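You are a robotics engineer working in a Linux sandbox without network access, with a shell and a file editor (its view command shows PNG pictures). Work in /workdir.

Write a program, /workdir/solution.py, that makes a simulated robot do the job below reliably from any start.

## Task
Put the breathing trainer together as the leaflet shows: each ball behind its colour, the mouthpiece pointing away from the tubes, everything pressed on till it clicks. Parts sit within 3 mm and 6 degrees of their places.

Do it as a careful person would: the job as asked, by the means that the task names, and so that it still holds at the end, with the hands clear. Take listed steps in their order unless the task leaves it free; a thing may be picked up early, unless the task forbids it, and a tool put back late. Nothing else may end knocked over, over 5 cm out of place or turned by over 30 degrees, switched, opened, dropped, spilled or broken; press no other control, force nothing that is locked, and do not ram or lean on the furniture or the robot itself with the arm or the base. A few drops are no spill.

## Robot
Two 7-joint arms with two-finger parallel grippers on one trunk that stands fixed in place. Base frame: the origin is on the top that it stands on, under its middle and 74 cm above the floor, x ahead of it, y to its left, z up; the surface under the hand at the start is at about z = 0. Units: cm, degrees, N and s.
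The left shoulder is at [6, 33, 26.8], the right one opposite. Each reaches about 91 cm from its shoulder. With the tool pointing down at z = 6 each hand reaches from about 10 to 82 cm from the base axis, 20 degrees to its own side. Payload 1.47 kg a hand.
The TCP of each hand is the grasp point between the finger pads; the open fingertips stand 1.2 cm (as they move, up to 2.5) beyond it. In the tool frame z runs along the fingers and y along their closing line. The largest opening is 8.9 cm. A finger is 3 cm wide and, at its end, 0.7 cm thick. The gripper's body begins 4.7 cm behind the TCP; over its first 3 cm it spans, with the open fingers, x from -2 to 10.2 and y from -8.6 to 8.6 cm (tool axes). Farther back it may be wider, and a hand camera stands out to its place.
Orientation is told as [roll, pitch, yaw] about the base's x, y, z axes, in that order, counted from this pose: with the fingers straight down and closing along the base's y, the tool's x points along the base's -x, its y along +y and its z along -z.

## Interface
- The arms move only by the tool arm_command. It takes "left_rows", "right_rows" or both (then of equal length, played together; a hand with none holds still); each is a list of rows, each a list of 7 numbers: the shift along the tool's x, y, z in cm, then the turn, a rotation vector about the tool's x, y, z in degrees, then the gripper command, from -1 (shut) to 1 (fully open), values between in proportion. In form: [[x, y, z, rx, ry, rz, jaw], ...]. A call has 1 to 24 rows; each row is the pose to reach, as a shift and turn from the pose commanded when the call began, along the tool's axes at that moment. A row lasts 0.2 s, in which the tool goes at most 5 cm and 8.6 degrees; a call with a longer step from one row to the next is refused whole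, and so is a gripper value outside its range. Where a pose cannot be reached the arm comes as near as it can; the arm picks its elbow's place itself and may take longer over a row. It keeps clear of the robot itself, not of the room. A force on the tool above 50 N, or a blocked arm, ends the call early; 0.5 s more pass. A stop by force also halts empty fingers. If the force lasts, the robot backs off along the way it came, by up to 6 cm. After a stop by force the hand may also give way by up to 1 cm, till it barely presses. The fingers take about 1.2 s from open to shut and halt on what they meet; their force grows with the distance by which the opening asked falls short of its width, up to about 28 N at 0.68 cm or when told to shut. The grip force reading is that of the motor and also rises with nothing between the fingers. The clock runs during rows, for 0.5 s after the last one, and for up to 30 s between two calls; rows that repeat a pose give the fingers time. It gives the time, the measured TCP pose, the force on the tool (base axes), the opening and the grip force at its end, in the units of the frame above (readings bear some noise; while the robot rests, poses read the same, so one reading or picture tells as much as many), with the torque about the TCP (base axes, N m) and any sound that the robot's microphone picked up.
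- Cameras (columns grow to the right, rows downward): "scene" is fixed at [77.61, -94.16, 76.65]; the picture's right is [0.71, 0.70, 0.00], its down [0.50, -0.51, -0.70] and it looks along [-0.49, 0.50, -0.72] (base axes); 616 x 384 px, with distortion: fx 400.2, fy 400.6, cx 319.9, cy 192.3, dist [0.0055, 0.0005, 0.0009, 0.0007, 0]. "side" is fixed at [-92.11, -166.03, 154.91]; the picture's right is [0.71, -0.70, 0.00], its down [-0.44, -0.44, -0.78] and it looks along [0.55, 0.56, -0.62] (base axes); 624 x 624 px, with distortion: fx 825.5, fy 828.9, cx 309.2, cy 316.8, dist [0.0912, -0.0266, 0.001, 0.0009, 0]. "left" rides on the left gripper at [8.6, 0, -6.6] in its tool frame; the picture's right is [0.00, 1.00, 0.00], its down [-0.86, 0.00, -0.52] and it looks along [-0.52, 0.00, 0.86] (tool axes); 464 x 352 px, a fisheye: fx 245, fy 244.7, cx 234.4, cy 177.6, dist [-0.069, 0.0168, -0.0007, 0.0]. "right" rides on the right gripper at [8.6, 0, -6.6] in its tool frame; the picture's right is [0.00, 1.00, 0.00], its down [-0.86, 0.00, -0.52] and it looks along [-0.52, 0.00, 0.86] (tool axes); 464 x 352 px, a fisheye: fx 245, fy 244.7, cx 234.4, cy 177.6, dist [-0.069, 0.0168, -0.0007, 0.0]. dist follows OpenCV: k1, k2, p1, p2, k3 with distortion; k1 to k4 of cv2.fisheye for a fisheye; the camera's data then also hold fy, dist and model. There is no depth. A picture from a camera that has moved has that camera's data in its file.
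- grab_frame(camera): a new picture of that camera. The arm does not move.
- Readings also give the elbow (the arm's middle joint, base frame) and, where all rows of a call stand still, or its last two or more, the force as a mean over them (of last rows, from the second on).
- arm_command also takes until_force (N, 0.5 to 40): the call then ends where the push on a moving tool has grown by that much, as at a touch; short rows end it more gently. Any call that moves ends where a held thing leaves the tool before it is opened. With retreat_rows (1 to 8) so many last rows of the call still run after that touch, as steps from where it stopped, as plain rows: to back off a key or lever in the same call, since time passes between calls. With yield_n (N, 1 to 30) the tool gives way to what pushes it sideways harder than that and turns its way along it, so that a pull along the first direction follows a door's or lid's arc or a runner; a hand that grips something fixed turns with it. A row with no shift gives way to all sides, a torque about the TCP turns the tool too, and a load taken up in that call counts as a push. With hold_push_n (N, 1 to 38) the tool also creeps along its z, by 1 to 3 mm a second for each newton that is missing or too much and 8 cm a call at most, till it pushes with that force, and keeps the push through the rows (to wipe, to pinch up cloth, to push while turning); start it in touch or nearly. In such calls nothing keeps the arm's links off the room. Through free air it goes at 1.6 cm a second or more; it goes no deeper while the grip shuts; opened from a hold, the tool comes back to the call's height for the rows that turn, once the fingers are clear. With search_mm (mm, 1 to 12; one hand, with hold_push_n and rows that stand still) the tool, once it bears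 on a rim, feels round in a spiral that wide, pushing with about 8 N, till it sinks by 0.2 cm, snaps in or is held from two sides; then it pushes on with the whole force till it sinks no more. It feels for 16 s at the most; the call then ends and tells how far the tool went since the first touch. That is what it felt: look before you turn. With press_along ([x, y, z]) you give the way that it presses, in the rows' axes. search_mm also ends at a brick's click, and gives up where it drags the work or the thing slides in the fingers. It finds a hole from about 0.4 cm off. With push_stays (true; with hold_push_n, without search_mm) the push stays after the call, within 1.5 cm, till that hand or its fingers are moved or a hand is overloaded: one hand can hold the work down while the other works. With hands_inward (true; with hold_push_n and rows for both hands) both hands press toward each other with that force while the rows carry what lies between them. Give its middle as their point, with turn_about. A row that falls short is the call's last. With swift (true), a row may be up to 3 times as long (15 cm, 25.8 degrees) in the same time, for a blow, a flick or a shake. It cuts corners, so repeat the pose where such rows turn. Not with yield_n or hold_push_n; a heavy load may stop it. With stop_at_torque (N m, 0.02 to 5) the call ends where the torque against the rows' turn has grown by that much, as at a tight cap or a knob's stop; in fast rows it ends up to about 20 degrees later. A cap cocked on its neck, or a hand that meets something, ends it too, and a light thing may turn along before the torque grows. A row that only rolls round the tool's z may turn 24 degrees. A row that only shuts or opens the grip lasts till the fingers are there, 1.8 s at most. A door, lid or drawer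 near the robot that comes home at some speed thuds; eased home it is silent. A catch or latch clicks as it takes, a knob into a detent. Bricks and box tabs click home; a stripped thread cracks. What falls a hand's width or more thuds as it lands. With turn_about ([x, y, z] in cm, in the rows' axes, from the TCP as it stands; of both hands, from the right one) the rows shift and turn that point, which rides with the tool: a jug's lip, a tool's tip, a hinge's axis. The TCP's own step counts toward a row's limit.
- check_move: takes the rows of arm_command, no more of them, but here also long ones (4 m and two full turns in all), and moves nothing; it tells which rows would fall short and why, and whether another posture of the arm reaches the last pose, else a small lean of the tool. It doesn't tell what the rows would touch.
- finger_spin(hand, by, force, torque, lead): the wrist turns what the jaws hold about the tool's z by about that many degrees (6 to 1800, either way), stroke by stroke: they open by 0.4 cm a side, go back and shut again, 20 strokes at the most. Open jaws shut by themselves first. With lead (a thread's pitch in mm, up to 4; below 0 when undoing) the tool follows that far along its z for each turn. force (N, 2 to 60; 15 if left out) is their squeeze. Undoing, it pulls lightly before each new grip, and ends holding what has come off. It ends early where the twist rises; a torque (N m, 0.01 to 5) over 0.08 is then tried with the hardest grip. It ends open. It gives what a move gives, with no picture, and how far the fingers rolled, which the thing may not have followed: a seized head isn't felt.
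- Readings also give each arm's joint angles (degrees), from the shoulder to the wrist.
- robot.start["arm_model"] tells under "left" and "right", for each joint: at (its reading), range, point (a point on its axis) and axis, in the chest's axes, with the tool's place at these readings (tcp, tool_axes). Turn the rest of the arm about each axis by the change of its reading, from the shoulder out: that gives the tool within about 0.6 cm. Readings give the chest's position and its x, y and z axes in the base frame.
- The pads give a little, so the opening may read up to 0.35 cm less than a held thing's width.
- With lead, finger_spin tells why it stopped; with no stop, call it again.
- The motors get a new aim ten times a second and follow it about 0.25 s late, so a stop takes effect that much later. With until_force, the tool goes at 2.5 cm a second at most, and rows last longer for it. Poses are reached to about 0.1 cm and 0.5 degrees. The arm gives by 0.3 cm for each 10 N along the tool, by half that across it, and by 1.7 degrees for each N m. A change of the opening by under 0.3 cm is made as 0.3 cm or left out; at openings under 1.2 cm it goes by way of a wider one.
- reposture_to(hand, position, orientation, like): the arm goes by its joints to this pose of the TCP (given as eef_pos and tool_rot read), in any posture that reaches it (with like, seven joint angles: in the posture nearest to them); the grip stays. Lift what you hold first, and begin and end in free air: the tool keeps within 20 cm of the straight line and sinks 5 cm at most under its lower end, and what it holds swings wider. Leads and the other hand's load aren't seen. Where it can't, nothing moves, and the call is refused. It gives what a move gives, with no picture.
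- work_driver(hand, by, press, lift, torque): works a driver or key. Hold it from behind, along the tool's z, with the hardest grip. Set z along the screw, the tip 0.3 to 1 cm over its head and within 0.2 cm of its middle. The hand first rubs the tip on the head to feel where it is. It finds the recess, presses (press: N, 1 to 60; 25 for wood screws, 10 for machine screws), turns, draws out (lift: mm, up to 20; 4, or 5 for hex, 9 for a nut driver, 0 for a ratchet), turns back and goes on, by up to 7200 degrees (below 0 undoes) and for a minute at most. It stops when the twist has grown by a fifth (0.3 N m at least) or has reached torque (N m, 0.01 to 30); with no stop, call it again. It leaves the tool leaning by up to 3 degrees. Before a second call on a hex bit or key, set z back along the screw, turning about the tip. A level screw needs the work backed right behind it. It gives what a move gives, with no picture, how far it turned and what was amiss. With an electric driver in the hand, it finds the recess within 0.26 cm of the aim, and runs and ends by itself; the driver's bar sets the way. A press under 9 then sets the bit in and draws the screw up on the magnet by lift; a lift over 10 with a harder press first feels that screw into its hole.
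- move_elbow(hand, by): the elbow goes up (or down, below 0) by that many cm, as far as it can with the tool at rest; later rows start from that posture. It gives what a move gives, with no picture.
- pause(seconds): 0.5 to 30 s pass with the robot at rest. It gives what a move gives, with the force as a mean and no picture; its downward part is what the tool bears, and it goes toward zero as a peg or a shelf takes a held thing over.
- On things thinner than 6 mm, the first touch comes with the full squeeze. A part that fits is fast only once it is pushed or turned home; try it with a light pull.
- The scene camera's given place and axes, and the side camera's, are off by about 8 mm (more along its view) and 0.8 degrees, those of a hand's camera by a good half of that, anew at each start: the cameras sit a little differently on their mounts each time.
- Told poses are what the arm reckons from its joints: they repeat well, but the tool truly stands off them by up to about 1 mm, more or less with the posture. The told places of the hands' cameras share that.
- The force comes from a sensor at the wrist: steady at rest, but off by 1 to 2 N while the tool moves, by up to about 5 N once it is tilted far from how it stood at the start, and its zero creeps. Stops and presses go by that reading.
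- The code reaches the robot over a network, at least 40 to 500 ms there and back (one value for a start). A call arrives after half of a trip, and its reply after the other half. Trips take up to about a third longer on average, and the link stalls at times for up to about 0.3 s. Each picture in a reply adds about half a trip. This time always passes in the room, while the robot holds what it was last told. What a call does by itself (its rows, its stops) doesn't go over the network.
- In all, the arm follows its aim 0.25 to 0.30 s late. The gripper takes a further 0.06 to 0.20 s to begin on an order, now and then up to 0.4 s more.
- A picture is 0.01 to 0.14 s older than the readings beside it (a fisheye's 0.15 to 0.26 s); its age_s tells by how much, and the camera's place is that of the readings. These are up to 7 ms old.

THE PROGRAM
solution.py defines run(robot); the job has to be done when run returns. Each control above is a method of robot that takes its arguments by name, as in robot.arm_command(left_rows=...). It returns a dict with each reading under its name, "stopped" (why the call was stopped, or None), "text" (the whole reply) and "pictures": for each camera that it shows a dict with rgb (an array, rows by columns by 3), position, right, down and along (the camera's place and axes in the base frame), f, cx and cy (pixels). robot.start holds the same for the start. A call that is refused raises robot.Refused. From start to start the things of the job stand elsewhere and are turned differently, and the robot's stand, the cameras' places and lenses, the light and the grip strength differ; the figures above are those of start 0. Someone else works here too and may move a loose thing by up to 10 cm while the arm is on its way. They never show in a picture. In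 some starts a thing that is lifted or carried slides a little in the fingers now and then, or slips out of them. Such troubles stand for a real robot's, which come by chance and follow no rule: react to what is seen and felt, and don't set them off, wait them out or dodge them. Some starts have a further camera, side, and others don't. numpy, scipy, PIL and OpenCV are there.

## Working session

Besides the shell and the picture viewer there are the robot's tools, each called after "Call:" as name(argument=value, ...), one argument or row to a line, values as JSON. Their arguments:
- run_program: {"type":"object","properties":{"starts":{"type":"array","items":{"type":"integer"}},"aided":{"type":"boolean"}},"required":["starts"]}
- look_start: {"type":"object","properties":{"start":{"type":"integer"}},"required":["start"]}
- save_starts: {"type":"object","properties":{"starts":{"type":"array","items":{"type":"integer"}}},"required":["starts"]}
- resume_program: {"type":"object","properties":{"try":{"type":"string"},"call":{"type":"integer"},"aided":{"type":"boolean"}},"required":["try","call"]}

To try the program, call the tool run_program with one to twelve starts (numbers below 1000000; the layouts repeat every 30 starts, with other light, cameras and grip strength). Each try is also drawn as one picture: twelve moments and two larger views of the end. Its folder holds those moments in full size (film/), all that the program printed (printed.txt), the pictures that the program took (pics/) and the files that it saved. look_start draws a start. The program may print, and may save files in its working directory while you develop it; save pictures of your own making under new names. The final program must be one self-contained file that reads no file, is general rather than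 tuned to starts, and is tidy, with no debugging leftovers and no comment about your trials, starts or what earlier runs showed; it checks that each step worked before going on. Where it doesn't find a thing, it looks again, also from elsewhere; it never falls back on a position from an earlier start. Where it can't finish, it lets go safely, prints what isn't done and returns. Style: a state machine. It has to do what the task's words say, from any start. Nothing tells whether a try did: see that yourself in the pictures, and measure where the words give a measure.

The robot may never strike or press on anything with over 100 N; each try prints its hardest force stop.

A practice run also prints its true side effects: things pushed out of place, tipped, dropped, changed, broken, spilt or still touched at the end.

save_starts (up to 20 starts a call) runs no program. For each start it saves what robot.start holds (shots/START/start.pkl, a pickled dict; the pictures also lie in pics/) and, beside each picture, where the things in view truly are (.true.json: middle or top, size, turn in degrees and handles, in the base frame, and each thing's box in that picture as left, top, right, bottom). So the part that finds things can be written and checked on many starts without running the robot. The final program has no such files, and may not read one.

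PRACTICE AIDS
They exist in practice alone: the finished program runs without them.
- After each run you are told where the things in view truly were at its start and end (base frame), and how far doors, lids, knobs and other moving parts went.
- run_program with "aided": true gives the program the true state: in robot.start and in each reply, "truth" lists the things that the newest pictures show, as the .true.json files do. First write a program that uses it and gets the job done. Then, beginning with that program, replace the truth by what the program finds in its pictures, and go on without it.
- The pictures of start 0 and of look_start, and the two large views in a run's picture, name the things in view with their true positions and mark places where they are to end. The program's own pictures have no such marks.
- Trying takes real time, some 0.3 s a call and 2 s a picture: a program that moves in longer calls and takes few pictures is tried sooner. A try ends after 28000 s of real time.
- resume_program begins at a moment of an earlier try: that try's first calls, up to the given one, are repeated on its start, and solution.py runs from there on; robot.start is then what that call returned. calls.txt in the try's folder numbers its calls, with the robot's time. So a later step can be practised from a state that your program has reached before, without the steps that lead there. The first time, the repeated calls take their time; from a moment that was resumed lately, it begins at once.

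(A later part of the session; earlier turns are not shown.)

View /tmp/a.png

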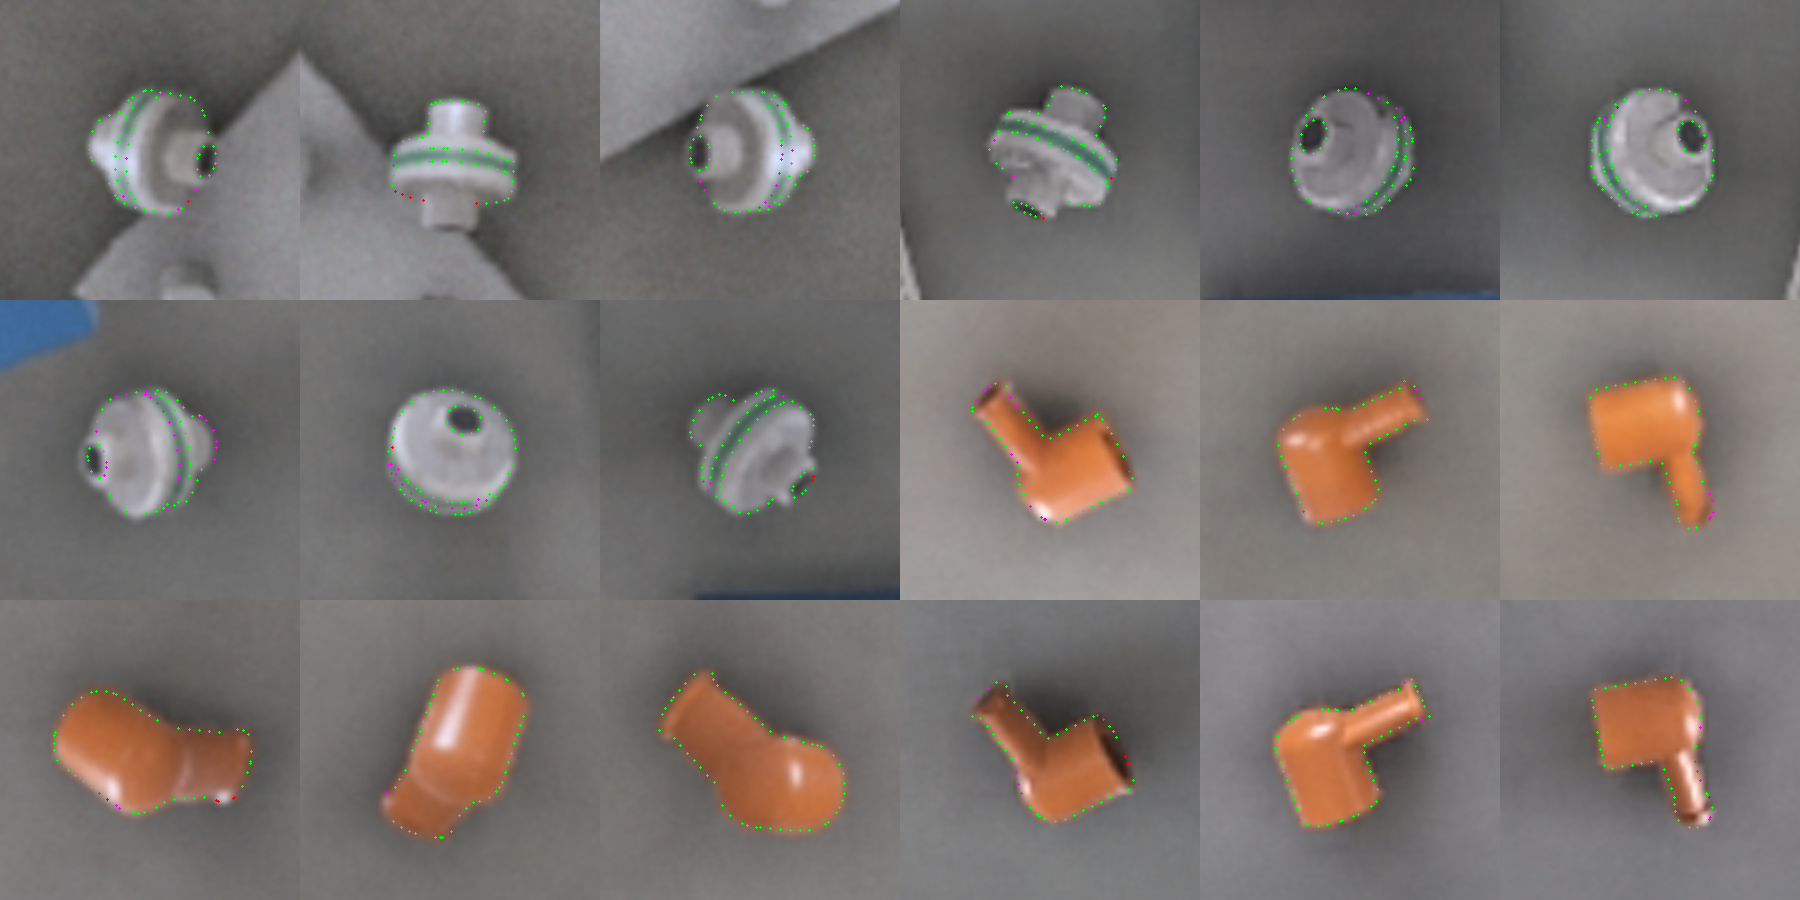

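```bash
cd /workdir && wc -l src/*.py && cat src/a_geometry.py src/b_body.py src/c_arm.py
```

```text
  142 src/a_geometry.py
  125 src/b_body.py
  159 src/c_arm.py
  332 src/d_vision.py
  118 src/e_parts.py
  292 src/f_scene.py
  344 src/g_plan.py
  442 src/h_job.py
 1954 total
"""Puts the breathing trainer together with the right arm and its hand camera.

Lengths are in cm, angles in degrees, forces in N. A pose is a 4 x 4 matrix.
"""
import re
from collections import namedtuple
from contextlib import suppress
from enum import Enum, auto
from functools import lru_cache
from itertools import compress, cycle, islice, permutations, product

import cv2
import numpy as np
from numpy.linalg import inv, norm
from scipy import ndimage
from scipy.spatial import ConvexHull
from scipy.spatial.transform import Rotation


class Trouble(Exception):
    """A step did not go as it should."""


# ---------------------------------------------------------------- geometry

UP = np.array([0.0, 0.0, 1.0])


def rot_z(angle):
    c, s = np.cos(np.radians(angle)), np.sin(np.radians(angle))
    turn = np.zeros(np.shape(angle) + (3, 3))
    turn[..., 0, 0], turn[..., 0, 1], turn[..., 1, 0], turn[..., 1, 1], turn[..., 2, 2] = c, -s, s, c, 1
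    return turn


def rot_y(angle):
    c, s = np.cos(np.radians(angle)), np.sin(np.radians(angle))
    turn = np.zeros(np.shape(angle) + (3, 3))
    turn[..., 0, 0], turn[..., 0, 2], turn[..., 2, 0], turn[..., 2, 2], turn[..., 1, 1] = c, s, -s, c, 1
    return turn


def rot_vector(vector):
    return Rotation.from_rotvec(vector, degrees=True).as_matrix()


def pose(position=(0, 0, 0), turn=np.eye(3)):
    result = np.eye(4)
    result[:3, :3], result[:3, 3] = turn, position
    return result


def level(x=0.0, y=0.0, z=0.0, yaw=0.0):
    return pose((x, y, z), rot_z(yaw))


def shifted(frame, shift):
    return pose(frame[:3, 3] + shift, frame[:3, :3])


def apply(frame, points):
    return np.asarray(points, float) @ frame[:3, :3].T + frame[:3, 3]


def unit(vectors):
    return vectors / (norm(vectors, axis=-1, keepdims=True) + 1e-12)


def bearing(vector):
    return np.degrees(np.arctan2(vector[1], vector[0]))


def wrap(angle):
    return (angle + 180) % 360 - 180


def between(first, second):
    """The angle between two directions."""
    return np.degrees(np.arccos(np.clip(unit(first) @ unit(second), -1, 1)))


def apart(first, second):
    """The distance between the origins of two poses."""
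    return norm(first[:3, 3] - second[:3, 3])


def step_between(first, second):
    """Shift and rotation vector from one pose to another, in the axes of the first."""
    change = inv(first) @ second
    return np.r_[change[:3, 3], Rotation.from_matrix(change[:3, :3]).as_rotvec(degrees=True)]


def circle(radius, z=0.0, x=0.0, y=0.0, count=32):
    angles = np.linspace(0, 2 * np.pi, count, endpoint=False)
    return np.c_[x + radius * np.cos(angles), y + radius * np.sin(angles), np.full(count, z)]


# A solid is a rectangle, grown by a radius and drawn out along its z: a box or a cylinder.
Solid = namedtuple("Solid", "frame half radius")


def box(length, width, bottom, top, x=0.0, y=0.0):
    return Solid(level(x, y, (bottom + top) / 2), (length / 2, width / 2, (top - bottom) / 2), 0.0)


def cylinder(radius, bottom, top, x=0.0, y=0.0):
    return Solid(level(x, y, (bottom + top) / 2), (0.0, 0.0, (top - bottom) / 2), radius)


def put(frame, solids):
    return [solid._replace(frame=frame @ solid.frame) for solid in solids]


def skin(solids, spacing=1.3):
    """Points spread over the sides of some solids."""
    points = []
    for frame, half, radius in solids:
        xs, ys, zs = (np.linspace(-h, h, int(2 * h / spacing) + 2) for h in half)
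        rim = circle(radius, count=8)[:, :2] if radius else [
            (x, y) for x in xs for y in ys if abs(x) == half[0] or abs(y) == half[1]]
        points.append(apply(frame, [(x, y, z) for x, y in rim for z in zs]))
    return np.vstack(points)


class Obstacles:
    """Tells how far points are from the nearest of some solids."""

    def __init__(self, solids):
        frames = np.array([inv(solid.frame) for solid in solids], np.float32)
        self.turns = frames[:, :3, :3].transpose(1, 2, 0)
        self.shifts = frames[:, :3, 3].T
        self.halves = np.array([solid.half for solid in solids], np.float32).T
        self.radii = np.array([solid.radius for solid in solids], np.float32)

    def distance(self, points):
        flat = points.reshape(-1, 3).astype(np.float32)
        x, y, z = (abs(flat @ self.turns[i] + self.shifts[i]) - self.halves[i] for i in range(3))
        side = np.sqrt(x.clip(0) ** 2 + y.clip(0) ** 2) + np.minimum(np.maximum(x, y), 0) - self.radii
        total = np.sqrt(side.clip(0) ** 2 + z.clip(0) ** 2) + np.minimum(np.maximum(side, z), 0)
        return total.min(axis=1).reshape(points.shape[:-1])


# ---------------------------------------------------------------- the robot's body

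SHOULDER = np.array([6.0, -33.0, 26.8])
UPPER_ARM = np.array([5.25, 0.0, 29.3])
FOREARM = np.array([-7.75, 0.0, 34.25])
HAND = np.array([-7.6, 0.0, 24.68])
JOINT_LOW = np.array([-165, -110, -60, 5, -130, 8, -163])
JOINT_HIGH = np.array([165, 110, 60, 176, 130, 170, 163])
RAISED_JOINTS = np.array([-22.0, 0.0, 112.0, 0.0, 90.0])
CAMERA = pose((8.6, 0.0, -6.6), rot_y(-31.1) @ rot_z(90))
WIDEST_GAP = 8.9
PAD_HALF_WIDTH = 1.5

ROBOT_SOLIDS = [
    cylinder(4.9, 0, 32, 6, -33), cylinder(6.4, 0, 1.6, 6, -33), box(5, 6, 0, 6, -1, -33),
    cylinder(9, 14, 62, 6, 33), cylinder(6.4, 0, 14, 6, 33), cylinder(8, 14, 45, 8.6, 40),
    cylinder(5.2, 0, 7.5), box(22, 5.2, 7, 10.2, -3.6),
    Solid(pose((-11, 0, 53.5), rot_y(-14.8)), (0.0, 0.0, 45.0), 2.4),
]

# Balls (x, y, z, radius) that fill the links, by the number of the joint that carries them.
SHOULDER_BALLS = {2: [(0, 7.5, 0, 4.7), (0, 7.5, 4, 4.7), (0, 7, 8, 4.7), (0, 0, 6, 4.3), (0, 3, 12, 4.5),
                      (0, 0, 16, 4.5), (0, 0, 21, 4.5)]}
ARM_BALLS = {4: [(0, 0, 0, 4.6), (0, -7, 0, 4.6), (-4, -6, 7, 4.2), (-7.75, 0, 14, 4.2)],
             5: [(0, 0, -15, 4.0), (0, -3, -10, 4.0), (0, -5.5, -5, 3.8), (0, -5.5, 0, 3.8)],
             6: [(0, 0, 0, 4.0), (-7.6, 0, -1, 4.2), (-7.6, 0, 4, 4.0)]}


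def tool_turn(heading, lean=0.0):
    """Fingers down, the camera toward the heading, the wrist leaning toward the camera's side."""
    return rot_z(heading) @ rot_y(lean) @ np.diag([1.0, -1.0, -1.0])


def link_poses(joints):
    """The pose of each link of the right arm; the last one is the tool's."""
    turns = [np.eye(3)]
    for number, angle in enumerate(joints + np.r_[np.zeros(6), 180]):
        turns.append(turns[-1] @ (rot_y if number % 2 else rot_z)(angle))
    elbow = SHOULDER + turns[3] @ UPPER_ARM
    wrist = elbow + turns[4] @ FOREARM
    origins = [SHOULDER] * 3 + [elbow] * 2 + [wrist] * 2 + [wrist + turns[6] @ HAND]
    return [pose(origin, turn) for origin, turn in zip(origins, turns)]


def posture(tool):
    """The least twisted joint angles that give this tool pose, or None."""
    q7 = np.arange(-162.0, 163.0, 2.0)
    hand = tool[:3, :3] @ rot_z(-q7 - 180)
    reach = tool[:3, 3] - hand @ HAND - SHOULDER
    upper, fore = norm(UPPER_ARM), norm(FOREARM)
    bend = ((reach ** 2).sum(axis=1) - upper ** 2 - fore ** 2) / (2 * upper * fore)
    q4 = np.degrees(np.arccos(bend.clip(-1, 1)) + np.arctan2(*UPPER_ARM[::2]) - np.arctan2(*FOREARM[::2]))
    in_forearm = rot_y(-q4) @ UPPER_ARM + FOREARM
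    in_hand = np.einsum("nji,nj->ni", hand, reach)
    share = in_forearm[:, 2] / np.hypot(in_hand[:, 0], in_hand[:, 2])
    solvable = (abs(bend) < 1) & (abs(share) < 1)
    found = []
    for branch in (1, -1):
        q6 = wrap(np.degrees(np.arctan2(-in_hand[:, 0], in_hand[:, 2]) + branch * np.arccos(share.clip(-1, 1))))
        q5 = wrap(bearing(in_forearm.T) - bearing(np.einsum("nij,nj->in", rot_y(q6), in_hand)))
        turn = hand @ rot_y(-q6) @ rot_z(-q5) @ rot_y(-q4)
        sign = np.where(turn[:, 2, 0] < 0, 1, -1)
        q1 = bearing(sign * turn[:, :2, 2].T)
        q2 = sign * np.degrees(np.arccos(turn[:, 2, 2].clip(-1, 1)))
        q3 = bearing([-sign * turn[:, 2, 0], sign * turn[:, 2, 1]])
        joints = np.c_[q1, q2, q3, q4, q5, q6, q7]
        found += list(joints[solvable & ((joints > JOINT_LOW) & (joints < JOINT_HIGH)).all(axis=1)])
    return found[np.argmin(strain(np.array(found)))] if found else None


def strain(joints):
    """How awkward a posture is; 0 is at ease."""
    size = abs(joints.T)
    return (2 * (size[1] - 72).clip(0) + size[2] + 3 * (size[3] - 168).clip(0) + 0.3 * size[4]
            + 2 * (25 - size[5]).clip(0) + 2 * (size[6] - 135).clip(0)) / 40


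def tip_reach(gap):
    """How far the fingertips stand beyond the TCP at an opening."""
    return np.sqrt(5.5 ** 2 - (gap / 2 - 0.9) ** 2) - 3.0


@lru_cache(maxsize=None)
def hand_balls(gap):
    """Balls (x, y, z, radius, wanted clearance) that fill the hand, in the tool's frame."""
    half, tip = gap / 2, tip_reach(gap)
    elbow_y, elbow_z = 3.6 + 0.81 * half, -3.8 - 0.67 * half
    quarter = [(x, half + y, tip, 0, 0.12) for x in (0, PAD_HALF_WIDTH) for y in (0, 0.7)]
    quarter += [(x, half + r, tip - back, r, 0.15) for x, r, back in (
        (0.4, 0.4, 0.6), (1.1, 0.4, 0.6), (0.3, 0.55, 1.4), (0.95, 0.55, 1.4),
        (0, 0.65, 2.3), (0.85, 0.65, 2.3), (0, 0.7, 3.3), (0.8, 0.7, 3.3))]
    quarter += [(0.5, y, z, 1.2, 0.3) for y, z in np.linspace((half + 1.3, tip - 4.7), (elbow_y, elbow_z), 3)]
    quarter += [(0.5, (elbow_y + 3.5) / 2, elbow_z - 1.8, 1.3, 0.3), (0, 1, -6.7, 2.1, 0.4), (0, 3, -6.7, 2.1, 0.4),
                (0, 2, -10, 3.1, 0.5), (0, 1.3, -14, 3.7, 0.8), (0, 0, -18, 4.0, 1.0)]
    balls = {(sx * x, sy * y, *rest) for x, y, *rest in quarter for sx in (1, -1) for sy in (1, -1)}
    balls |= {(-5.2, y, z, 0.6, 0.5) for y in (-1.2, 1.2) for z in (-8.2, -10.8)}
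    balls |= {(8.9, 0, -8, 1.9, 0.6), (6.8, 0, -9.6, 1.4, 0.6), (4.8, 0, -11, 1.4, 0.6)}
    return np.array(sorted(balls), float)


def link_balls(links, table):
    return np.vstack([np.c_[apply(links[number], np.array(balls)[:, :3]), np.array(balls)[:, 3]]
                      for number, balls in table.items()])


def hand_room(tools, balls, obstacles):
    """The clearance to spare at each of some tool poses; below 0 there is too little."""
    tools = np.array(tools)
    points = np.einsum("nij,kj->nki", tools[:, :3, :3], balls[:, :3]) + tools[:, None, :3, 3]
    needed = balls[:, 3] + balls[:, 4]
    to_table = (points[..., 2] - needed).min(axis=1)
    room = (obstacles.distance(points) - needed).min(axis=1)
    return np.where(to_table < 0, np.minimum(to_table, room), room)


def arm_room(joints, balls, obstacles):
    """The clearance to spare between the arm and the room, and between its own two ends."""
    links = link_poses(joints)
    arm, shoulder = link_balls(links, ARM_BALLS), link_balls(links, SHOULDER_BALLS)
    to_room = np.minimum(obstacles.distance(arm[:, :3]), arm[:, 2]) - arm[:, 3] - 1.2
    far_end = np.vstack([arm[-5:], np.c_[apply(links[7], balls[:, :3]), balls[:, 3]]])
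    to_self = norm(far_end[:, None, :3] - shoulder[:, :3], axis=2) - far_end[:, 3:] - shoulder[:, 3] - 1.0
    return min(to_room.min(), to_self.min())


# ---------------------------------------------------------------- driving the arm

READING_TO_TOOL = np.diag([-1.0, 1.0, -1.0])
# The left arm folds up and turns round to the back, where it leaves the right one the most room.
LEFT_ARM_WAY = (
    {"position": [26.0, 58.0, 42.0], "orientation": [0.0, 0.0, -120.0]},
    {"position": [1.7, 57.0, 46.0], "orientation": [0.0, 0.0, -80.0], "like": [-100, -45, 0, 120, 0, 105, 0]},
    {"position": [-33.0, 47.0, 46.0], "orientation": [0.0, 0.0, -20.0], "like": [-160, -8, 0, 85, 0, 105, 0]})
START_HEIGHT = 38.0
MOST_ROWS = 24
TOUCH = 6.0
GIVE = 0.05
SEARCH_MM = 6


class NoWay(Trouble):
    """The arm cannot get to a posture."""


def tool_pose(reading, hand):
    turn = Rotation.from_euler("xyz", reading[hand + "_tool_rot"], degrees=True).as_matrix()
    return pose(reading[hand + "_eef_pos"], turn @ READING_TO_TOOL)


def straight_rows(step, jaw, pace):
    count = int(max(norm(step[:3]) / pace, norm(step[3:]) / 6)) + 1
    return [[*map(float, step * (row + 1) / count), jaw] for row in range(count)]


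class Arm:
    """The right arm and its latest readings. While it holds a part, every call checks the hold."""

    def __init__(self, robot):
        self.robot = robot
        self.jaw = 1.0
        self.held_width = None
        self.clicked = False
        self._note(robot.start)

    def _note(self, reply):
        self.tool = tool_pose(reply, "right")
        self.joints = np.array(reply["right_joint angles"], float)
        self.gap = reply["right_finger_gap"]
        self.force = np.array(reply["right_ft_force"], float)
        self.torque = np.array(reply["right_torque"], float) * 100
        self.clicked |= bool(re.search(r"heard:.*(snap|click)", reply.get("text", "")))
        if self.held_width and self.gap < self.held_width - 0.7:
            self.held_width = None
            raise Trouble("the part slipped out of the fingers")
        return not reply.get("stopped")

    def _command(self, rows, **options):
        return self._note(self.robot.arm_command(right_rows=rows, **options))

    def rise_and_park_left(self):
        for hand in ("left", "right"):
            tool = tool_pose(self.robot.start, hand)
            rise = step_between(tool, shifted(tool, UP * max(START_HEIGHT - tool[2, 3], 0)))
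            self._note(self.robot.arm_command(**{hand + "_rows": straight_rows(rise, 1.0, 2.5)}))
        for station in LEFT_ARM_WAY:
            self._note(self.robot.reposture_to(hand="left", **station))

    def glide(self, goal, touch=None, pace=2.0):
        """Goes straight to a pose; False if a touch or a block ended the move."""
        options = {"until_force": touch} if touch else {}
        for _ in range(4):
            rows = straight_rows(step_between(self.tool, goal), self.jaw, pace)
            if not self._command(rows[:MOST_ROWS], **options):
                return False
            if len(rows) <= MOST_ROWS:
                break
        return True

    def reach(self, goal, touch=None, within=0.25, tip=(0, 0, 0)):
        """Goes straight to a pose and makes sure that a point of the tool, its tip, is there."""
        target = apply(goal, tip)
        for _ in range(4):
            if not self.glide(goal, touch):
                raise Trouble("the hand met something on its way")
            miss, twist = target - apply(self.tool, tip), norm(step_between(self.tool, goal)[3:])
            if twist < 0.9:
                if norm(miss) < within:
                    return
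                goal = shifted(self.tool, miss)
        if norm(miss) > within + 0.25 or twist > 2.5:
            raise Trouble("the arm fell short of a pose")

    def land(self, goal):
        """Comes down gently on a pose; a light touch just short of it will do."""
        if self.glide(goal, TOUCH):
            self.reach(goal, TOUCH, within=0.15)
        elif apart(self.tool, goal) < 0.35:
            self.ease_off()
        else:
            raise Trouble("the hand met something on its way down")

    def sink(self, depth, force):
        """Goes slowly straight down till it pushes with a force; False if it met none within the depth."""
        step = step_between(self.tool, shifted(self.tool, -UP * (depth + force * GIVE)))
        pace = max(0.08, norm(step) / (MOST_ROWS - 1))
        return not self._command(straight_rows(step, self.jaw, pace), until_force=force)

    def bear_down(self, depth, tip):
        """Leans lightly on what lies below. Tells where it bears, as a level step from a point of the tool."""
        floor, free_force, free_torque = self.tool[2, 3] - depth, self.force, self.torque
        self.sink(depth, 2.5)
        for _ in range(8):
            push = self.force[2] - free_force[2]
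            if push > TOUCH or self.clicked or self.tool[2, 3] < floor:
                break
            self.glide(shifted(self.tool, -UP * (TOUCH + 2 - push) * GIVE * 0.8))
        force = self.force - free_force
        torque = self.torque - free_torque - np.cross(self.tool[:3, :3] @ tip, force)
        return np.array([-torque[1], torque[0]]) / max(force[2], TOUCH)

    def feel_in(self, force):
        """Feels round for the opening that the held part bears on, and presses the part down into it."""
        self._command([[0, 0, 0, 0, 0, 0, self.jaw]] * 4, hold_push_n=force, search_mm=SEARCH_MM,
                      press_along=(-UP @ self.tool[:3, :3]).tolist())

    def ease_off(self):
        """Rises till the hand no longer presses."""
        for _ in range(3):
            if self.force[2] > 3:
                self.glide(shifted(self.tool, UP * (self.force[2] - 1) * GIVE * 0.7))

    def swing(self, joints):
        """Goes by the joints to a posture; False if the robot finds no way."""
        tool = link_poses(joints)[7]
        angles = Rotation.from_matrix(tool[:3, :3] @ READING_TO_TOOL).as_euler("xyz", degrees=True)
        try:
            reply = self.robot.reposture_to(hand="right", position=tool[:3, 3].tolist(),
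                                            orientation=angles.tolist(), like=joints.tolist())
        except self.robot.Refused:
            return False
        if not self._note(reply):
            raise Trouble("the arm was stopped in mid-swing")
        return True

    def open_to(self, gap):
        self.held_width = None
        self.jaw = float(min(gap / WIDEST_GAP, 1) * 2 - 1)
        self._command([[0, 0, 0, 0, 0, 0, self.jaw]] * 2)

    def close_on(self, width):
        self.jaw = -1.0
        self._command([[0, 0, 0, 0, 0, 0, self.jaw]] * 3)
        if not width - 0.5 < self.gap < width + 0.3:
            raise Trouble(f"the fingers closed to {self.gap:.1f} cm, not {width:.1f}")
        self.held_width = self.gap

    def wait(self, seconds):
        self._note(self.robot.pause(seconds=seconds))

    def picture(self):
        self.wait(0.5)
        return self.robot.grab_frame(camera="right")["pictures"]["right"]
```

```bash
cd /workdir && cat src/d_vision.py src/e_parts.py
```

```text
# ---------------------------------------------------------------- pictures and fitting shapes to them

# How to get a channel from a white-balanced picture, the least step at an edge, and the least value inside it.
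Channel = namedtuple("Channel", "formula step inside", defaults=(-np.inf,))
CHANNELS = {
    "blue": Channel(lambda r, g, b: b - r, 0.10, 0.15),
    "tint": Channel(lambda r, g, b: (b - r).clip(-0.02, 0.16), 0.025),
    "ink": Channel(lambda r, g, b: 0.85 * b - 1.15 * r, 0.035),
    "shade": Channel(lambda r, g, b: -(r + g) / 2, 0.06),
    "red": Channel(lambda r, g, b: r - g - 1.5 * (g - b).clip(0), 0.10, 0.15),
    "orange": Channel(lambda r, g, b: np.minimum(2 * (r - g) - (g - b).clip(0), 2.5 * (g - b)), 0.10, 0.12),
    "yellow": Channel(lambda r, g, b: np.minimum(g - b - 0.6 * (r - g).clip(0), r - b), 0.07, 0.10),
    "green": Channel(lambda r, g, b: g - np.maximum(r, b), 0.06, 0.08),
    "paint": Channel(lambda r, g, b: np.maximum(r, g) - b, 0.12),
    "band": Channel(lambda r, g, b: g - r, 0.04),
    "white": Channel(lambda r, g, b: np.minimum(np.minimum(r, g), b), 0.10),
    "dark": Channel(lambda r, g, b: -b, 0.12),
}
SEEN_THROUGH_TUBES = ("ink", "shade", "red", "yellow", "green")
LOST_AGAINST_BLUE = ("tint", "ink")


class Lens:
    """What is learnt about the hand camera: its true seat on the mount, and its colour cast."""

    def __init__(self, start):
        self.mount = inv(tool_pose(start, "right")) @ told_camera(start["pictures"]["right"])
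        self.offset = np.eye(4)
        self.cast = np.ones(3)


def told_camera(picture):
    axes = np.c_[picture["right"], picture["down"], picture["along"]]
    return pose(picture["position"], Rotation.from_matrix(axes).as_matrix())


class View:
    """A picture of the hand camera. Its blockers are the (pose, body) pairs of the hand."""

    def __init__(self, picture, lens, gap):
        self.picture, self.lens = picture, lens
        self.told = told_camera(picture)
        self.tool = self.told @ inv(lens.mount)
        self.blockers = [(self.tool, body) for body in hand_bodies(round(gap, 1))]
        lit = ndimage.binary_opening(picture["rgb"].max(axis=2) < 22, iterations=3, border_value=1) == 0
        self.usable = ndimage.binary_erosion(lit, iterations=5).astype(np.float32)
        self.channels = {}

    @property
    def camera(self):
        return self.told @ self.lens.offset

    def channel(self, name):
        key = name, *self.lens.cast
        if key not in self.channels:
            rgb = (self.picture["rgb"] / self.lens.cast).astype(np.float32)
            rgb /= np.median(rgb[self.usable > 0].mean(axis=1))
            self.channels[key] = CHANNELS[name].formula(*rgb.transpose(2, 0, 1))
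        return self.channels[key]

    def pixels(self, points, camera=None):
        x, y, z = np.moveaxis(apply(inv(self.camera if camera is None else camera), points), -1, 0)
        aside = np.hypot(x, y) + 1e-9
        angle = np.minimum(np.arctan2(aside, z), 1.6)
        scale = angle * np.polyval([*self.picture["dist"][::-1], 1], angle ** 2) / aside
        return np.stack([self.picture["f"] * x * scale + self.picture["cx"],
                         self.picture["fy"] * y * scale + self.picture["cy"]], axis=-1)

    def shows(self, pixels):
        return read(self.usable, pixels) > 0.99


def read(image, pixels):
    """An image's values at some places between its pixels; 0 outside."""
    places = np.moveaxis(pixels, -1, 0)[::-1]
    return ndimage.map_coordinates(image, places, order=1, prefilter=False)


class Body:
    """A convex piece of a thing. With a channel, its outline is an edge to look for."""

    ridge = False

    def __init__(self, cloud, channel=None, clear=False):
        hull = ConvexHull(np.vstack(cloud))
        self.channel, self.clear = channel, clear
        self.planes = np.unique(hull.equations.round(5), axis=0)
        self.centre = hull.points[hull.vertices].mean(axis=0)
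        self.size = norm(hull.points - self.centre, axis=1).max()
        face, corner = np.nonzero(hull.neighbors > np.arange(len(hull.neighbors))[:, None])
        self.faces = hull.equations[face], hull.equations[hull.neighbors[face, corner]]
        self.ends = [hull.points[hull.simplices[face, (corner + k) % 3]] for k in (1, 2)]

    def edges(self, eye):
        """The two ends and the outward direction of each piece of the outline."""
        on_outline = (self.faces[0] @ np.r_[eye, 1] > 0) != (self.faces[1] @ np.r_[eye, 1] > 0)
        first, second = (ends[on_outline] for ends in self.ends)
        outward = unit(np.cross(second - first, first - eye))
        return first, second, outward * np.sign(((first - self.centre) * outward).sum(axis=1))[:, None]

    def met_at(self, eye, points, grown):
        """Where the rays from the eye to some points enter the body: 1 at the point, infinite if never."""
        rays = points - eye
        result = np.full(len(points), np.inf)
        near = norm(np.cross(unit(rays), self.centre - eye), axis=1) < self.size + 2 * abs(grown)
        if near.any():
            slope = rays[near] @ self.planes[:, :3].T + 1e-12
            crossing = (grown - self.planes @ np.r_[eye, 1]) / slope
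            enter = np.where(slope < 0, crossing, -np.inf).max(axis=1)
            leave = np.where(slope > 0, crossing, np.inf).min(axis=1)
            result[near] = np.where((enter < leave) & (leave > 0), enter, np.inf)
        return result


class Ring:
    """A loop on a thing: the rim of a flat "spot", a band's "top" or "bottom", a thin "line" or its near "arc"."""

    def __init__(self, style, channel, points):
        self.channel, self.ridge = channel, style in ("line", "arc")
        self.centre, self.points = points.mean(axis=0), points
        radial = unit(points - self.centre)
        axial = unit(np.cross(np.roll(radial, 1, axis=0), radial))
        self.outward = {"top": axial, "bottom": -axial}.get(style, radial)
        self.facing = {"spot": axial, "line": None}.get(style, radial)

    def edges(self, eye):
        seen = slice(None) if self.facing is None else (unit(eye - self.points) * self.facing).sum(axis=1) > 0.2
        return self.points[seen], np.roll(self.points, 1, axis=0)[seen], self.outward[seen]


def corners(xs, ys, zs):
    return np.array([(x, y, z) for x in xs for y in ys for z in zs], float)


@lru_cache(maxsize=None)
def hand_bodies(gap):
    half, tip = gap / 2, tip_reach(gap)
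    width = (-PAD_HALF_WIDTH, PAD_HALF_WIDTH)
    bodies = [Body([corners((-2.2, 2.2), (-5, 5), (-4.7, -9))])]
    for side in (1, -1):
        root = corners(width, (side * half, side * (half + 1.8)), (tip - 3.8,))
        bodies.append(Body([root, corners(width, (side * half, side * (half + 0.8)), (tip,))]))
        bodies.append(Body([root, corners(width, (side * 0.8, side * (4.9 + 0.81 * half)), (-3.2 - 0.67 * half, -8))]))
    return bodies


def unblocked(eye, points, blockers, channel=None, grown=0.15):
    """Which points are neither hidden by a blocker nor seen against one that looks alike."""
    free = np.ones(len(points), bool)
    for frame, body in blockers:
        blends = channel and (body.channel == channel or body.channel == "blue" and channel in LOST_AGAINST_BLUE)
        if blends or not (body.clear and channel in SEEN_THROUGH_TUBES):
            to_body = inv(frame)
            met = body.met_at(apply(to_body, eye), apply(to_body, points), grown)
            free &= met > (1e9 if blends else 1 - 2 * abs(grown) / norm(points - eye, axis=1))
    return free


def bodies_at(frame, shape):
    return [(frame, piece) for piece in shape if isinstance(piece, Body)]


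def edge_points(piece, shape, eye, spacing):
    """Points on a piece's edge as seen from the eye, a given angle apart, with the ways along and out."""
    first, second, outward = piece.edges(eye)
    if not len(first):
        return first, second, outward
    lengths = np.r_[0, norm(unit(first - eye) - unit(second - eye), axis=1).cumsum()]
    count = int(np.clip(lengths[-1] / spacing, 10, 120))
    along = np.interp((np.arange(count) + 0.5) / count * lengths[-1], lengths, np.arange(len(lengths)))
    index = along.astype(int)
    direction = second[index] - first[index]
    points = first[index] + direction * (along - index)[:, None]
    own = [pair for pair in bodies_at(np.eye(4), shape) if pair[1] is not piece]
    keep = unblocked(eye, points, own, piece.channel, -0.04 if isinstance(piece, Ring) else 0.03)
    return points[keep], unit(direction)[keep], outward[index][keep]


def edge_samples(piece, shape, frame, view, blockers):
    """Points on a piece's edge that the view shows: in the thing's frame, in the picture, and their normals."""
    eye = view.camera[:3, 3]
    points, direction, outward = edge_points(piece, shape, apply(inv(frame), eye), 0.01)
    here, ahead, outside = view.pixels(apply(frame, [points, points + 0.01 * direction, points + 0.01 * outward]))
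    normals = unit((ahead - here)[:, ::-1] * (1, -1))
    normals *= np.where(((outside - here) * normals).sum(axis=1) < 0, -1, 1)[:, None]
    keep = view.shows(here) & unblocked(eye, apply(frame, points), view.blockers + blockers, piece.channel)
    return points[keep], here[keep], normals[keep]


def edge_offsets(view, piece, pixels, normals, span):
    """How far along each normal the edge lies in the picture; NaN where there is none."""
    steps = np.arange(-span - 4, span + 4.1, 0.5)
    profiles = read(view.channel(piece.channel), pixels[:, None] + normals[:, None] * steps[:, None])
    if piece.ridge:
        smooth = ndimage.gaussian_filter1d(profiles, 1.8, axis=1, mode="nearest")
        flanks = np.roll(smooth, 7, axis=1), np.roll(smooth, -7, axis=1)
        is_line = smooth - np.maximum(*flanks) > 0.3 * (smooth - np.minimum(*flanks))
        response = (smooth - sum(flanks) / 2) * np.where(ndimage.maximum_filter1d(is_line, 3, axis=1), 1.5, 0)
    else:
        response = -ndimage.gaussian_filter1d(profiles, 1.6, axis=1, order=1, mode="nearest") * 5
    before, middle, after = response[:, 7:-9], response[:, 8:-8], response[:, 9:-7]
    peaks = (middle >= before) & (middle > after) & (middle > CHANNELS[piece.channel].step)
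    peaks &= profiles[:, 4:-12] > CHANNELS[piece.channel].inside
    best = np.argmax(peaks * middle * (1 - 0.6 * (steps[8:-8] / span) ** 2), axis=1)
    before, middle, after, found = (a[np.arange(len(best)), best] for a in (before, middle, after, peaks))
    fraction = 0.25 * (before - after) / np.minimum(before - 2 * middle + after, -1e-9)
    return np.where(found, steps[8:-8][best] + fraction, np.nan)


def small_move(values):
    return pose(values[:3], rot_vector(values[3:]))


# score: the share of the expected edges that were found in place; seen: how many points were tried.
Fit = namedtuple("Fit", "pose score seen")


def fit_shape(shape, guess, views, freedom, blockers=(), spans=(8, 4, 2), pivot=None, calibrate=False):
    """Moves a shape till its edges lie on those in the views.

    freedom tells how far it is expected to shift along and turn about the pivot's axes.
    With calibrate, the camera's seat on its mount is corrected as well.
    """
    if pivot is None:
        pivot = pose(apply(guess, shape[0].centre))
    if not views:
        return Fit(guess, 0.0, 0)
    lens = views[0].lens
    spread = np.r_[freedom, np.array([0.4, 0.4, 0.4, 0.5, 0.5, 0.5]) * calibrate]
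    scales = np.diag(spread)[:, spread > 0]
    values, first_offset = np.zeros(scales.shape[1]), lens.offset

    def poses(values):
        change = scales @ values
        return pivot @ small_move(change[:6]) @ inv(pivot) @ guess, first_offset @ small_move(change[6:])

    def misses(values):
        frame, offset = poses(values)
        return np.concatenate([((view.pixels(apply(frame, points), view.told @ offset) - found) * normals).sum(axis=1)
                               for view, points, found, normals in matches])

    for span in spans:
        frame, matches, owners = poses(values)[0], [], []
        for view in views:
            parts = []
            for number, piece in enumerate(shape):
                if piece.channel:
                    points, pixels, normals = edge_samples(piece, shape, frame, view, list(blockers))
                    if len(points):
                        offsets = edge_offsets(view, piece, pixels, normals, span)
                        parts.append((points, pixels + normals * offsets[:, None], normals))
                        owners += [number] * len(points)
            if parts:
                matches.append((view, *map(np.vstack, zip(*parts))))
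        if len(owners) < 8:
            return Fit(guess, 0.0, 0)
        for _ in range(3):
            miss = misses(values)
            slopes = np.nan_to_num([(misses(values + 1e-3 * e) - miss) * 1e3 for e in np.eye(len(values))]).T
            miss = np.nan_to_num(miss)
            weighted = slopes.T / (1 + (4 * miss / span) ** 2)
            values = values - np.linalg.solve(weighted @ slopes + np.eye(len(values)), weighted @ miss + values)
        lens.offset = poses(values)[1]
    ranges = np.concatenate([norm(apply(frame, points) - view.camera[:3, 3], axis=1) for view, points, _, _ in matches])
    hits = np.bincount(owners, np.nan_to_num(abs(misses(values)), nan=9) < np.maximum(1.0, 20 / ranges))
    tried = np.bincount(owners).clip(1e-9)
    score = np.exp(np.average(np.log(0.15 + hits / tried), weights=np.sqrt(tried))) - 0.15
    return Fit(poses(values)[0], score, len(owners))


class Grid:
    """Square cells over a part of the table."""

    def __init__(self, low, high, cell):
        self.cell = cell
        self.x, self.y = np.meshgrid(np.arange(low[0], high[0], cell), np.arange(low[1], high[1], cell), indexing="ij")

    def points(self, z=0.0):
        return np.dstack([self.x, self.y, np.full(self.x.shape, z)])

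    def project(self, view, image, z):
        """An image laid on the level plane at a height, and how well the view shows each cell."""
        points, eye = self.points(z), view.camera[:3, 3]
        pixels = view.pixels(points)
        shown = view.shows(pixels)
        shown[shown] = unblocked(eye, points[shown], view.blockers)
        return read(image, pixels), shown * (30 / norm(points - eye, axis=2)) ** 4

    def contrast(self, image, inner, outers, enough):
        """For a stencil at each cell: the share of its inner points that stand out from their outer ones."""
        steps = np.round(np.array([inner, *outers]) / self.cell).astype(int)
        edge, (rows, columns) = abs(steps).max(), image.shape
        padded = np.pad(image, edge, mode="edge")
        total = np.zeros(image.shape, np.float32)
        for group in steps.transpose(1, 0, 2) + edge:
            inside, *outside = (padded[i:i + rows, j:j + columns] for i, j in group)
            total += (inside - np.maximum(outside[0], outside[-1])).clip(-enough / 4, enough)
        return total / (enough * len(inner))

    def peaks(self, scores, count, least):
        """The (x, y, layer) of the highest separate peaks in a stack of score maps."""
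        best = scores.max(axis=0)
        rows, columns = np.nonzero((best == ndimage.maximum_filter(best, int(3 / self.cell))) & (best > least))
        order = np.argsort(-best[rows, columns])[:count]
        return [(self.x[i, j], self.y[i, j], scores[:, i, j].argmax()) for i, j in zip(rows[order], columns[order])]


def likely_poses(shape, rest, floor, views, low, high):
    """Poses at which the pictures, laid on a level plane, show the outline that the shape has from above."""
    piece = shape[0]
    eye = apply(inv(rest.pose), 100 * UP)
    edges = [edge_points(other, shape, eye, 0.003) for other in shape if other.channel == piece.channel]
    points, _, outward = (np.vstack(arrays) for arrays in zip(*edges))
    chosen = np.linspace(0, len(points) - 1, min(len(points), 24)).astype(int)
    points, outward = apply(rest.pose, points[chosen]), unit(outward[chosen] @ rest.pose[:2, :3].T)
    depths = (0, -0.3, 0.3) if piece.ridge else (-0.6, 1.2)
    grid = Grid(low, high, 0.12 if piece.ridge else 0.35)
    stencil = np.array([points[:, :2] + depth * outward for depth in depths])
    yaws = np.arange(0, rest.period, 10 if rest.period == 180 else 20) if rest.period else [0]
    scores, weights = np.zeros((len(yaws), *grid.x.shape)), 0.03
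    for view in views:
        image, weight = grid.project(view, view.channel(piece.channel), floor + np.median(points[:, 2]))
        if weight.max() > 0.05:
            weights = weights + weight
            for layer, yaw in zip(scores, yaws):
                inner, *outers = stencil @ rot_z(yaw)[:2, :2].T
                layer += weight * grid.contrast(image, inner, outers, 2 * CHANNELS[piece.channel].step)
    turns = (0, 180) if rest.period == 180 else (0,)
    return [level(x, y, floor, yaws[layer] + turn) @ rest.pose
            for x, y, layer in grid.peaks(scores / weights, 6 if piece.ridge else 4, 0.25) for turn in turns]


# ---------------------------------------------------------------- the parts

# A way to lie: the pose on the table, the turn after which it looks the same, the heights of the surfaces
# to look on, and what shows of the part then, if that is not its shape.
Rest = namedtuple("Rest", "pose period floors shape", defaults=((0.0,), None))
# A way to be held. closing is None for any diameter; sink is how far the fingertips pass the point;
# rolls tells that the part's turn about its own axis matters, and that the pads do not fix it.
Grip = namedtuple("Grip", "point closing width sink rolls", defaults=(False,))
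# rests: upright first, then ever harder to get up from; grips: the one that seats the part first;
# least_score: what a fit must reach to be believed; form: "round", "ball" or None;
# entry: how deep the part goes into its seat; force: what it takes to make it click;
# held_shape: what shows of it between the fingers, if that is not its shape.
Kind = namedtuple("Kind", "name shape solids rests least_score grips form entry force held_shape",
                  defaults=((), None, 0.0, 0.0, None))

COLOURS = ("red", "yellow", "green")
SOCKETS = ((-4.9, 2.4), (-1.1, 2.4), (2.7, 2.4))
DOTS = ((-4.9, -0.2), (-1.11, -0.2), (2.28, -0.2))
DOT_TOP = 1.67
PORT = (4.8, -3.0)
POST = (5.7, 2.4)
PEGS = tuple(product((-6.0, 0.0, 6.0), (-4.0, 4.0)))
PLATE_TOP = 1.46
TRAY_TOP = 0.65
FLOORS = np.array([0.0, TRAY_TOP, PLATE_TOP])
ALONG_X, ALONG_Y, ALONG_Z = np.eye(3)


def drum(*levels):
    """The rings of a round body, from (radius, height) pairs."""
    return [circle(radius, z) for radius, z in levels]


def dome(radius, z, height, angles):
    return [(radius * np.cos(angle), z + height * np.sin(angle)) for angle in np.radians(angles)]


def oval(half_width, half_height, distance):
    """A ring of the mouthpiece's spout."""
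    return apply(pose((0, 0, 2.03), rot_vector((82, 0, 0))), circle(1, distance) * (half_width, half_height, 1))


def fallen(kind, *turns, period=360):
    """A kind with more rests: turned over by some rotation vectors, and touching the table."""
    cloud = np.vstack([piece.ends[0] for piece in kind.shape if isinstance(piece, Body)])
    frames = [pose(turn=rot_vector(turn)) @ pose(-kind.shape[0].centre) for turn in turns]
    return kind._replace(rests=kind.rests + [
        Rest(shifted(frame, -UP * apply(frame, cloud)[:, 2].min()), period) for frame in frames])


BASE = Kind(
    "base",
    [Body([corners((-7.54, 7.54), (-5.34, 5.34), (0.45, PLATE_TOP))], "blue"),
     Body([corners((-0.75, 0.75), (-1.25, 1.25), (PLATE_TOP, 13.03)) + (*POST, 0)], "blue"),
     Body([circle(0.5, z, *POST) for z in (13.0, 13.7)], "blue"),
     Ring("spot", "dark", circle(0.91, 2.7, *PORT)),
     *(Ring("spot", "paint", circle(0.42, DOT_TOP, *dot)) for dot in DOTS)],
    [box(15.2, 10.8, 0, 1.5), box(11.2, 3.6, 0, 2.1, *SOCKETS[1]), cylinder(1.35, 0, 2.7, *PORT),
     box(1.6, 2.7, 0, 13.7, *POST)],
    [Rest(level(), 180)], 0.55, [Grip((*POST, 10.5), ALONG_Y, 2.6, 1.5)])
TRAY = Kind(
    "tray", [Body([corners((-9, 9), (-7, 7), (0, TRAY_TOP))], "white")], [box(18, 14, 0, 0.6)],
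    [Rest(level(), 180)], 0.45)
TUBE = fallen(Kind(
    "tube",
    [Body(drum((1.35, 0), (1.35, 11.5)), "tint", clear=True), Ring("line", "ink", circle(1.42, 10.42)),
     Ring("arc", "ink", circle(1.42, 1.08))],
    [cylinder(1.4, 0, 11.5)],
    [Rest(level(), 0, (TRAY_TOP, 0.0), [Ring("line", "ink", circle(1.42, 10.42))])], 0.42,
    [Grip((0, 0, 10.5), None, 2.8, 2.2), Grip((0, 0, 9.5), None, 2.8, 0.5)], "round", 0.65, 17,
    [Ring("line", "shade", circle(1.42, 10.42)), Ring("arc", "shade", circle(1.42, 1.08))]),
    (0, 90, 0), period=180)
BALLS = {colour: Kind(
    colour + " ball", [Body(drum(*dome(1.02, 0, 1.02, np.arange(-82.5, 90, 15))), colour)],
    [cylinder(1.05, -1.05, 1.05)], [Rest(level(z=1.05), 0, (TRAY_TOP, 0.0))], 0.6,
    [Grip((0, 0, 0), None, 2.1, 0.6)], "ball") for colour in COLOURS}
COVER = Kind(
    "cover",
    [Body([corners((-7.07, 7.07), (-1.96, 1.96), (0, 1.8))], "blue"),
     Ring("spot", "white", circle(0.82, 1.8, POST[0]))],
    [box(14.2, 4, 0, 1.8)], [Rest(level(), 180)], 0.6,
    [Grip((x, 0, 0.9), ALONG_Y, 4.0, 0.6) for x in (0, -5.5, 5.5)], None, 0.65, 21)
FILTER = fallen(Kind(
    "filter",
    [Body(drum((1.86, 1.45), (1.86, 2.72)), "white"), Body(drum((0.87, 0), (0.87, 1.5)), "white"),
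     Body(drum((0.74, 2.7), (0.74, 3.85))), Ring("bottom", "band", circle(1.86, 1.8)),
     Ring("top", "band", circle(1.86, 2.2)), Ring("spot", "dark", circle(0.52, 3.85))],
    [cylinder(1.9, 1.3, 2.6), cylinder(0.86, 0, 3.85)], [Rest(level(), 0)], 0.5,
    [Grip((0, 0, 1.92), None, 3.8, 1.0)], "round", 1.1, 17),
    *np.outer((52, 132, 180, 90), ALONG_Y))
MOUTHPIECE = fallen(Kind(
    "mouthpiece",
    [Body(drum((1.22, 0), *dome(1.22, 2.4, 0.69, (0, 20, 40, 60, 80))), "orange"),
     Body([oval(1.07, 0.54, 0.3), oval(0.95, 0.44, 3.15)], "orange"),
     Body([oval(1.1, 0.59, 3.15), oval(1.1, 0.59, 3.35)], "orange"), Ring("spot", "shade", oval(0.83, 0.33, 3.35))],
    [cylinder(1.25, 0, 3.1), box(2.2, 3.4, 1.5, 3.05, 0, -1.7)], [Rest(level(), 360)], 0.5,
    [Grip((0, 0, 1.5), ALONG_X, 2.5, 1.0, True), Grip((0, -1.05, 2.2), ALONG_Y, 4.6, 0.6),
     Grip((0, 0, 1.5), ALONG_Z, 3.1, 0.6)], None, 1.0, 12),
    (41, 0, 0), *np.outer((94, -94, 148, -148, 180), ALONG_Y))


class Step:
    """A step of the leaflet: a part's seat in the base's frame, and the pose at which it is let go."""

    def __init__(self, name, kind, seat, drop=0.0):
        self.name, self.kind, self.seat, self.release = name, kind, seat, shifted(seat, UP * drop)


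def leaflet_steps(colours):
    """The steps in their order, given the colours of the dots in front of the sockets."""
    return [
        *(Step(f"tube behind the {colour} dot", TUBE, level(*socket, 1.65)) for colour, socket in zip(colours, SOCKETS)),
        *(Step(f"{colour} ball", BALLS[colour], level(*socket, 2.7), 11.5) for colour, socket in zip(colours, SOCKETS)),
        Step("cover", COVER, level(0, POST[1], 12.5)),
        Step("filter", FILTER, level(*PORT, 1.55)),
        Step("mouthpiece", MOUTHPIECE, level(*PORT, 4.4))]
```

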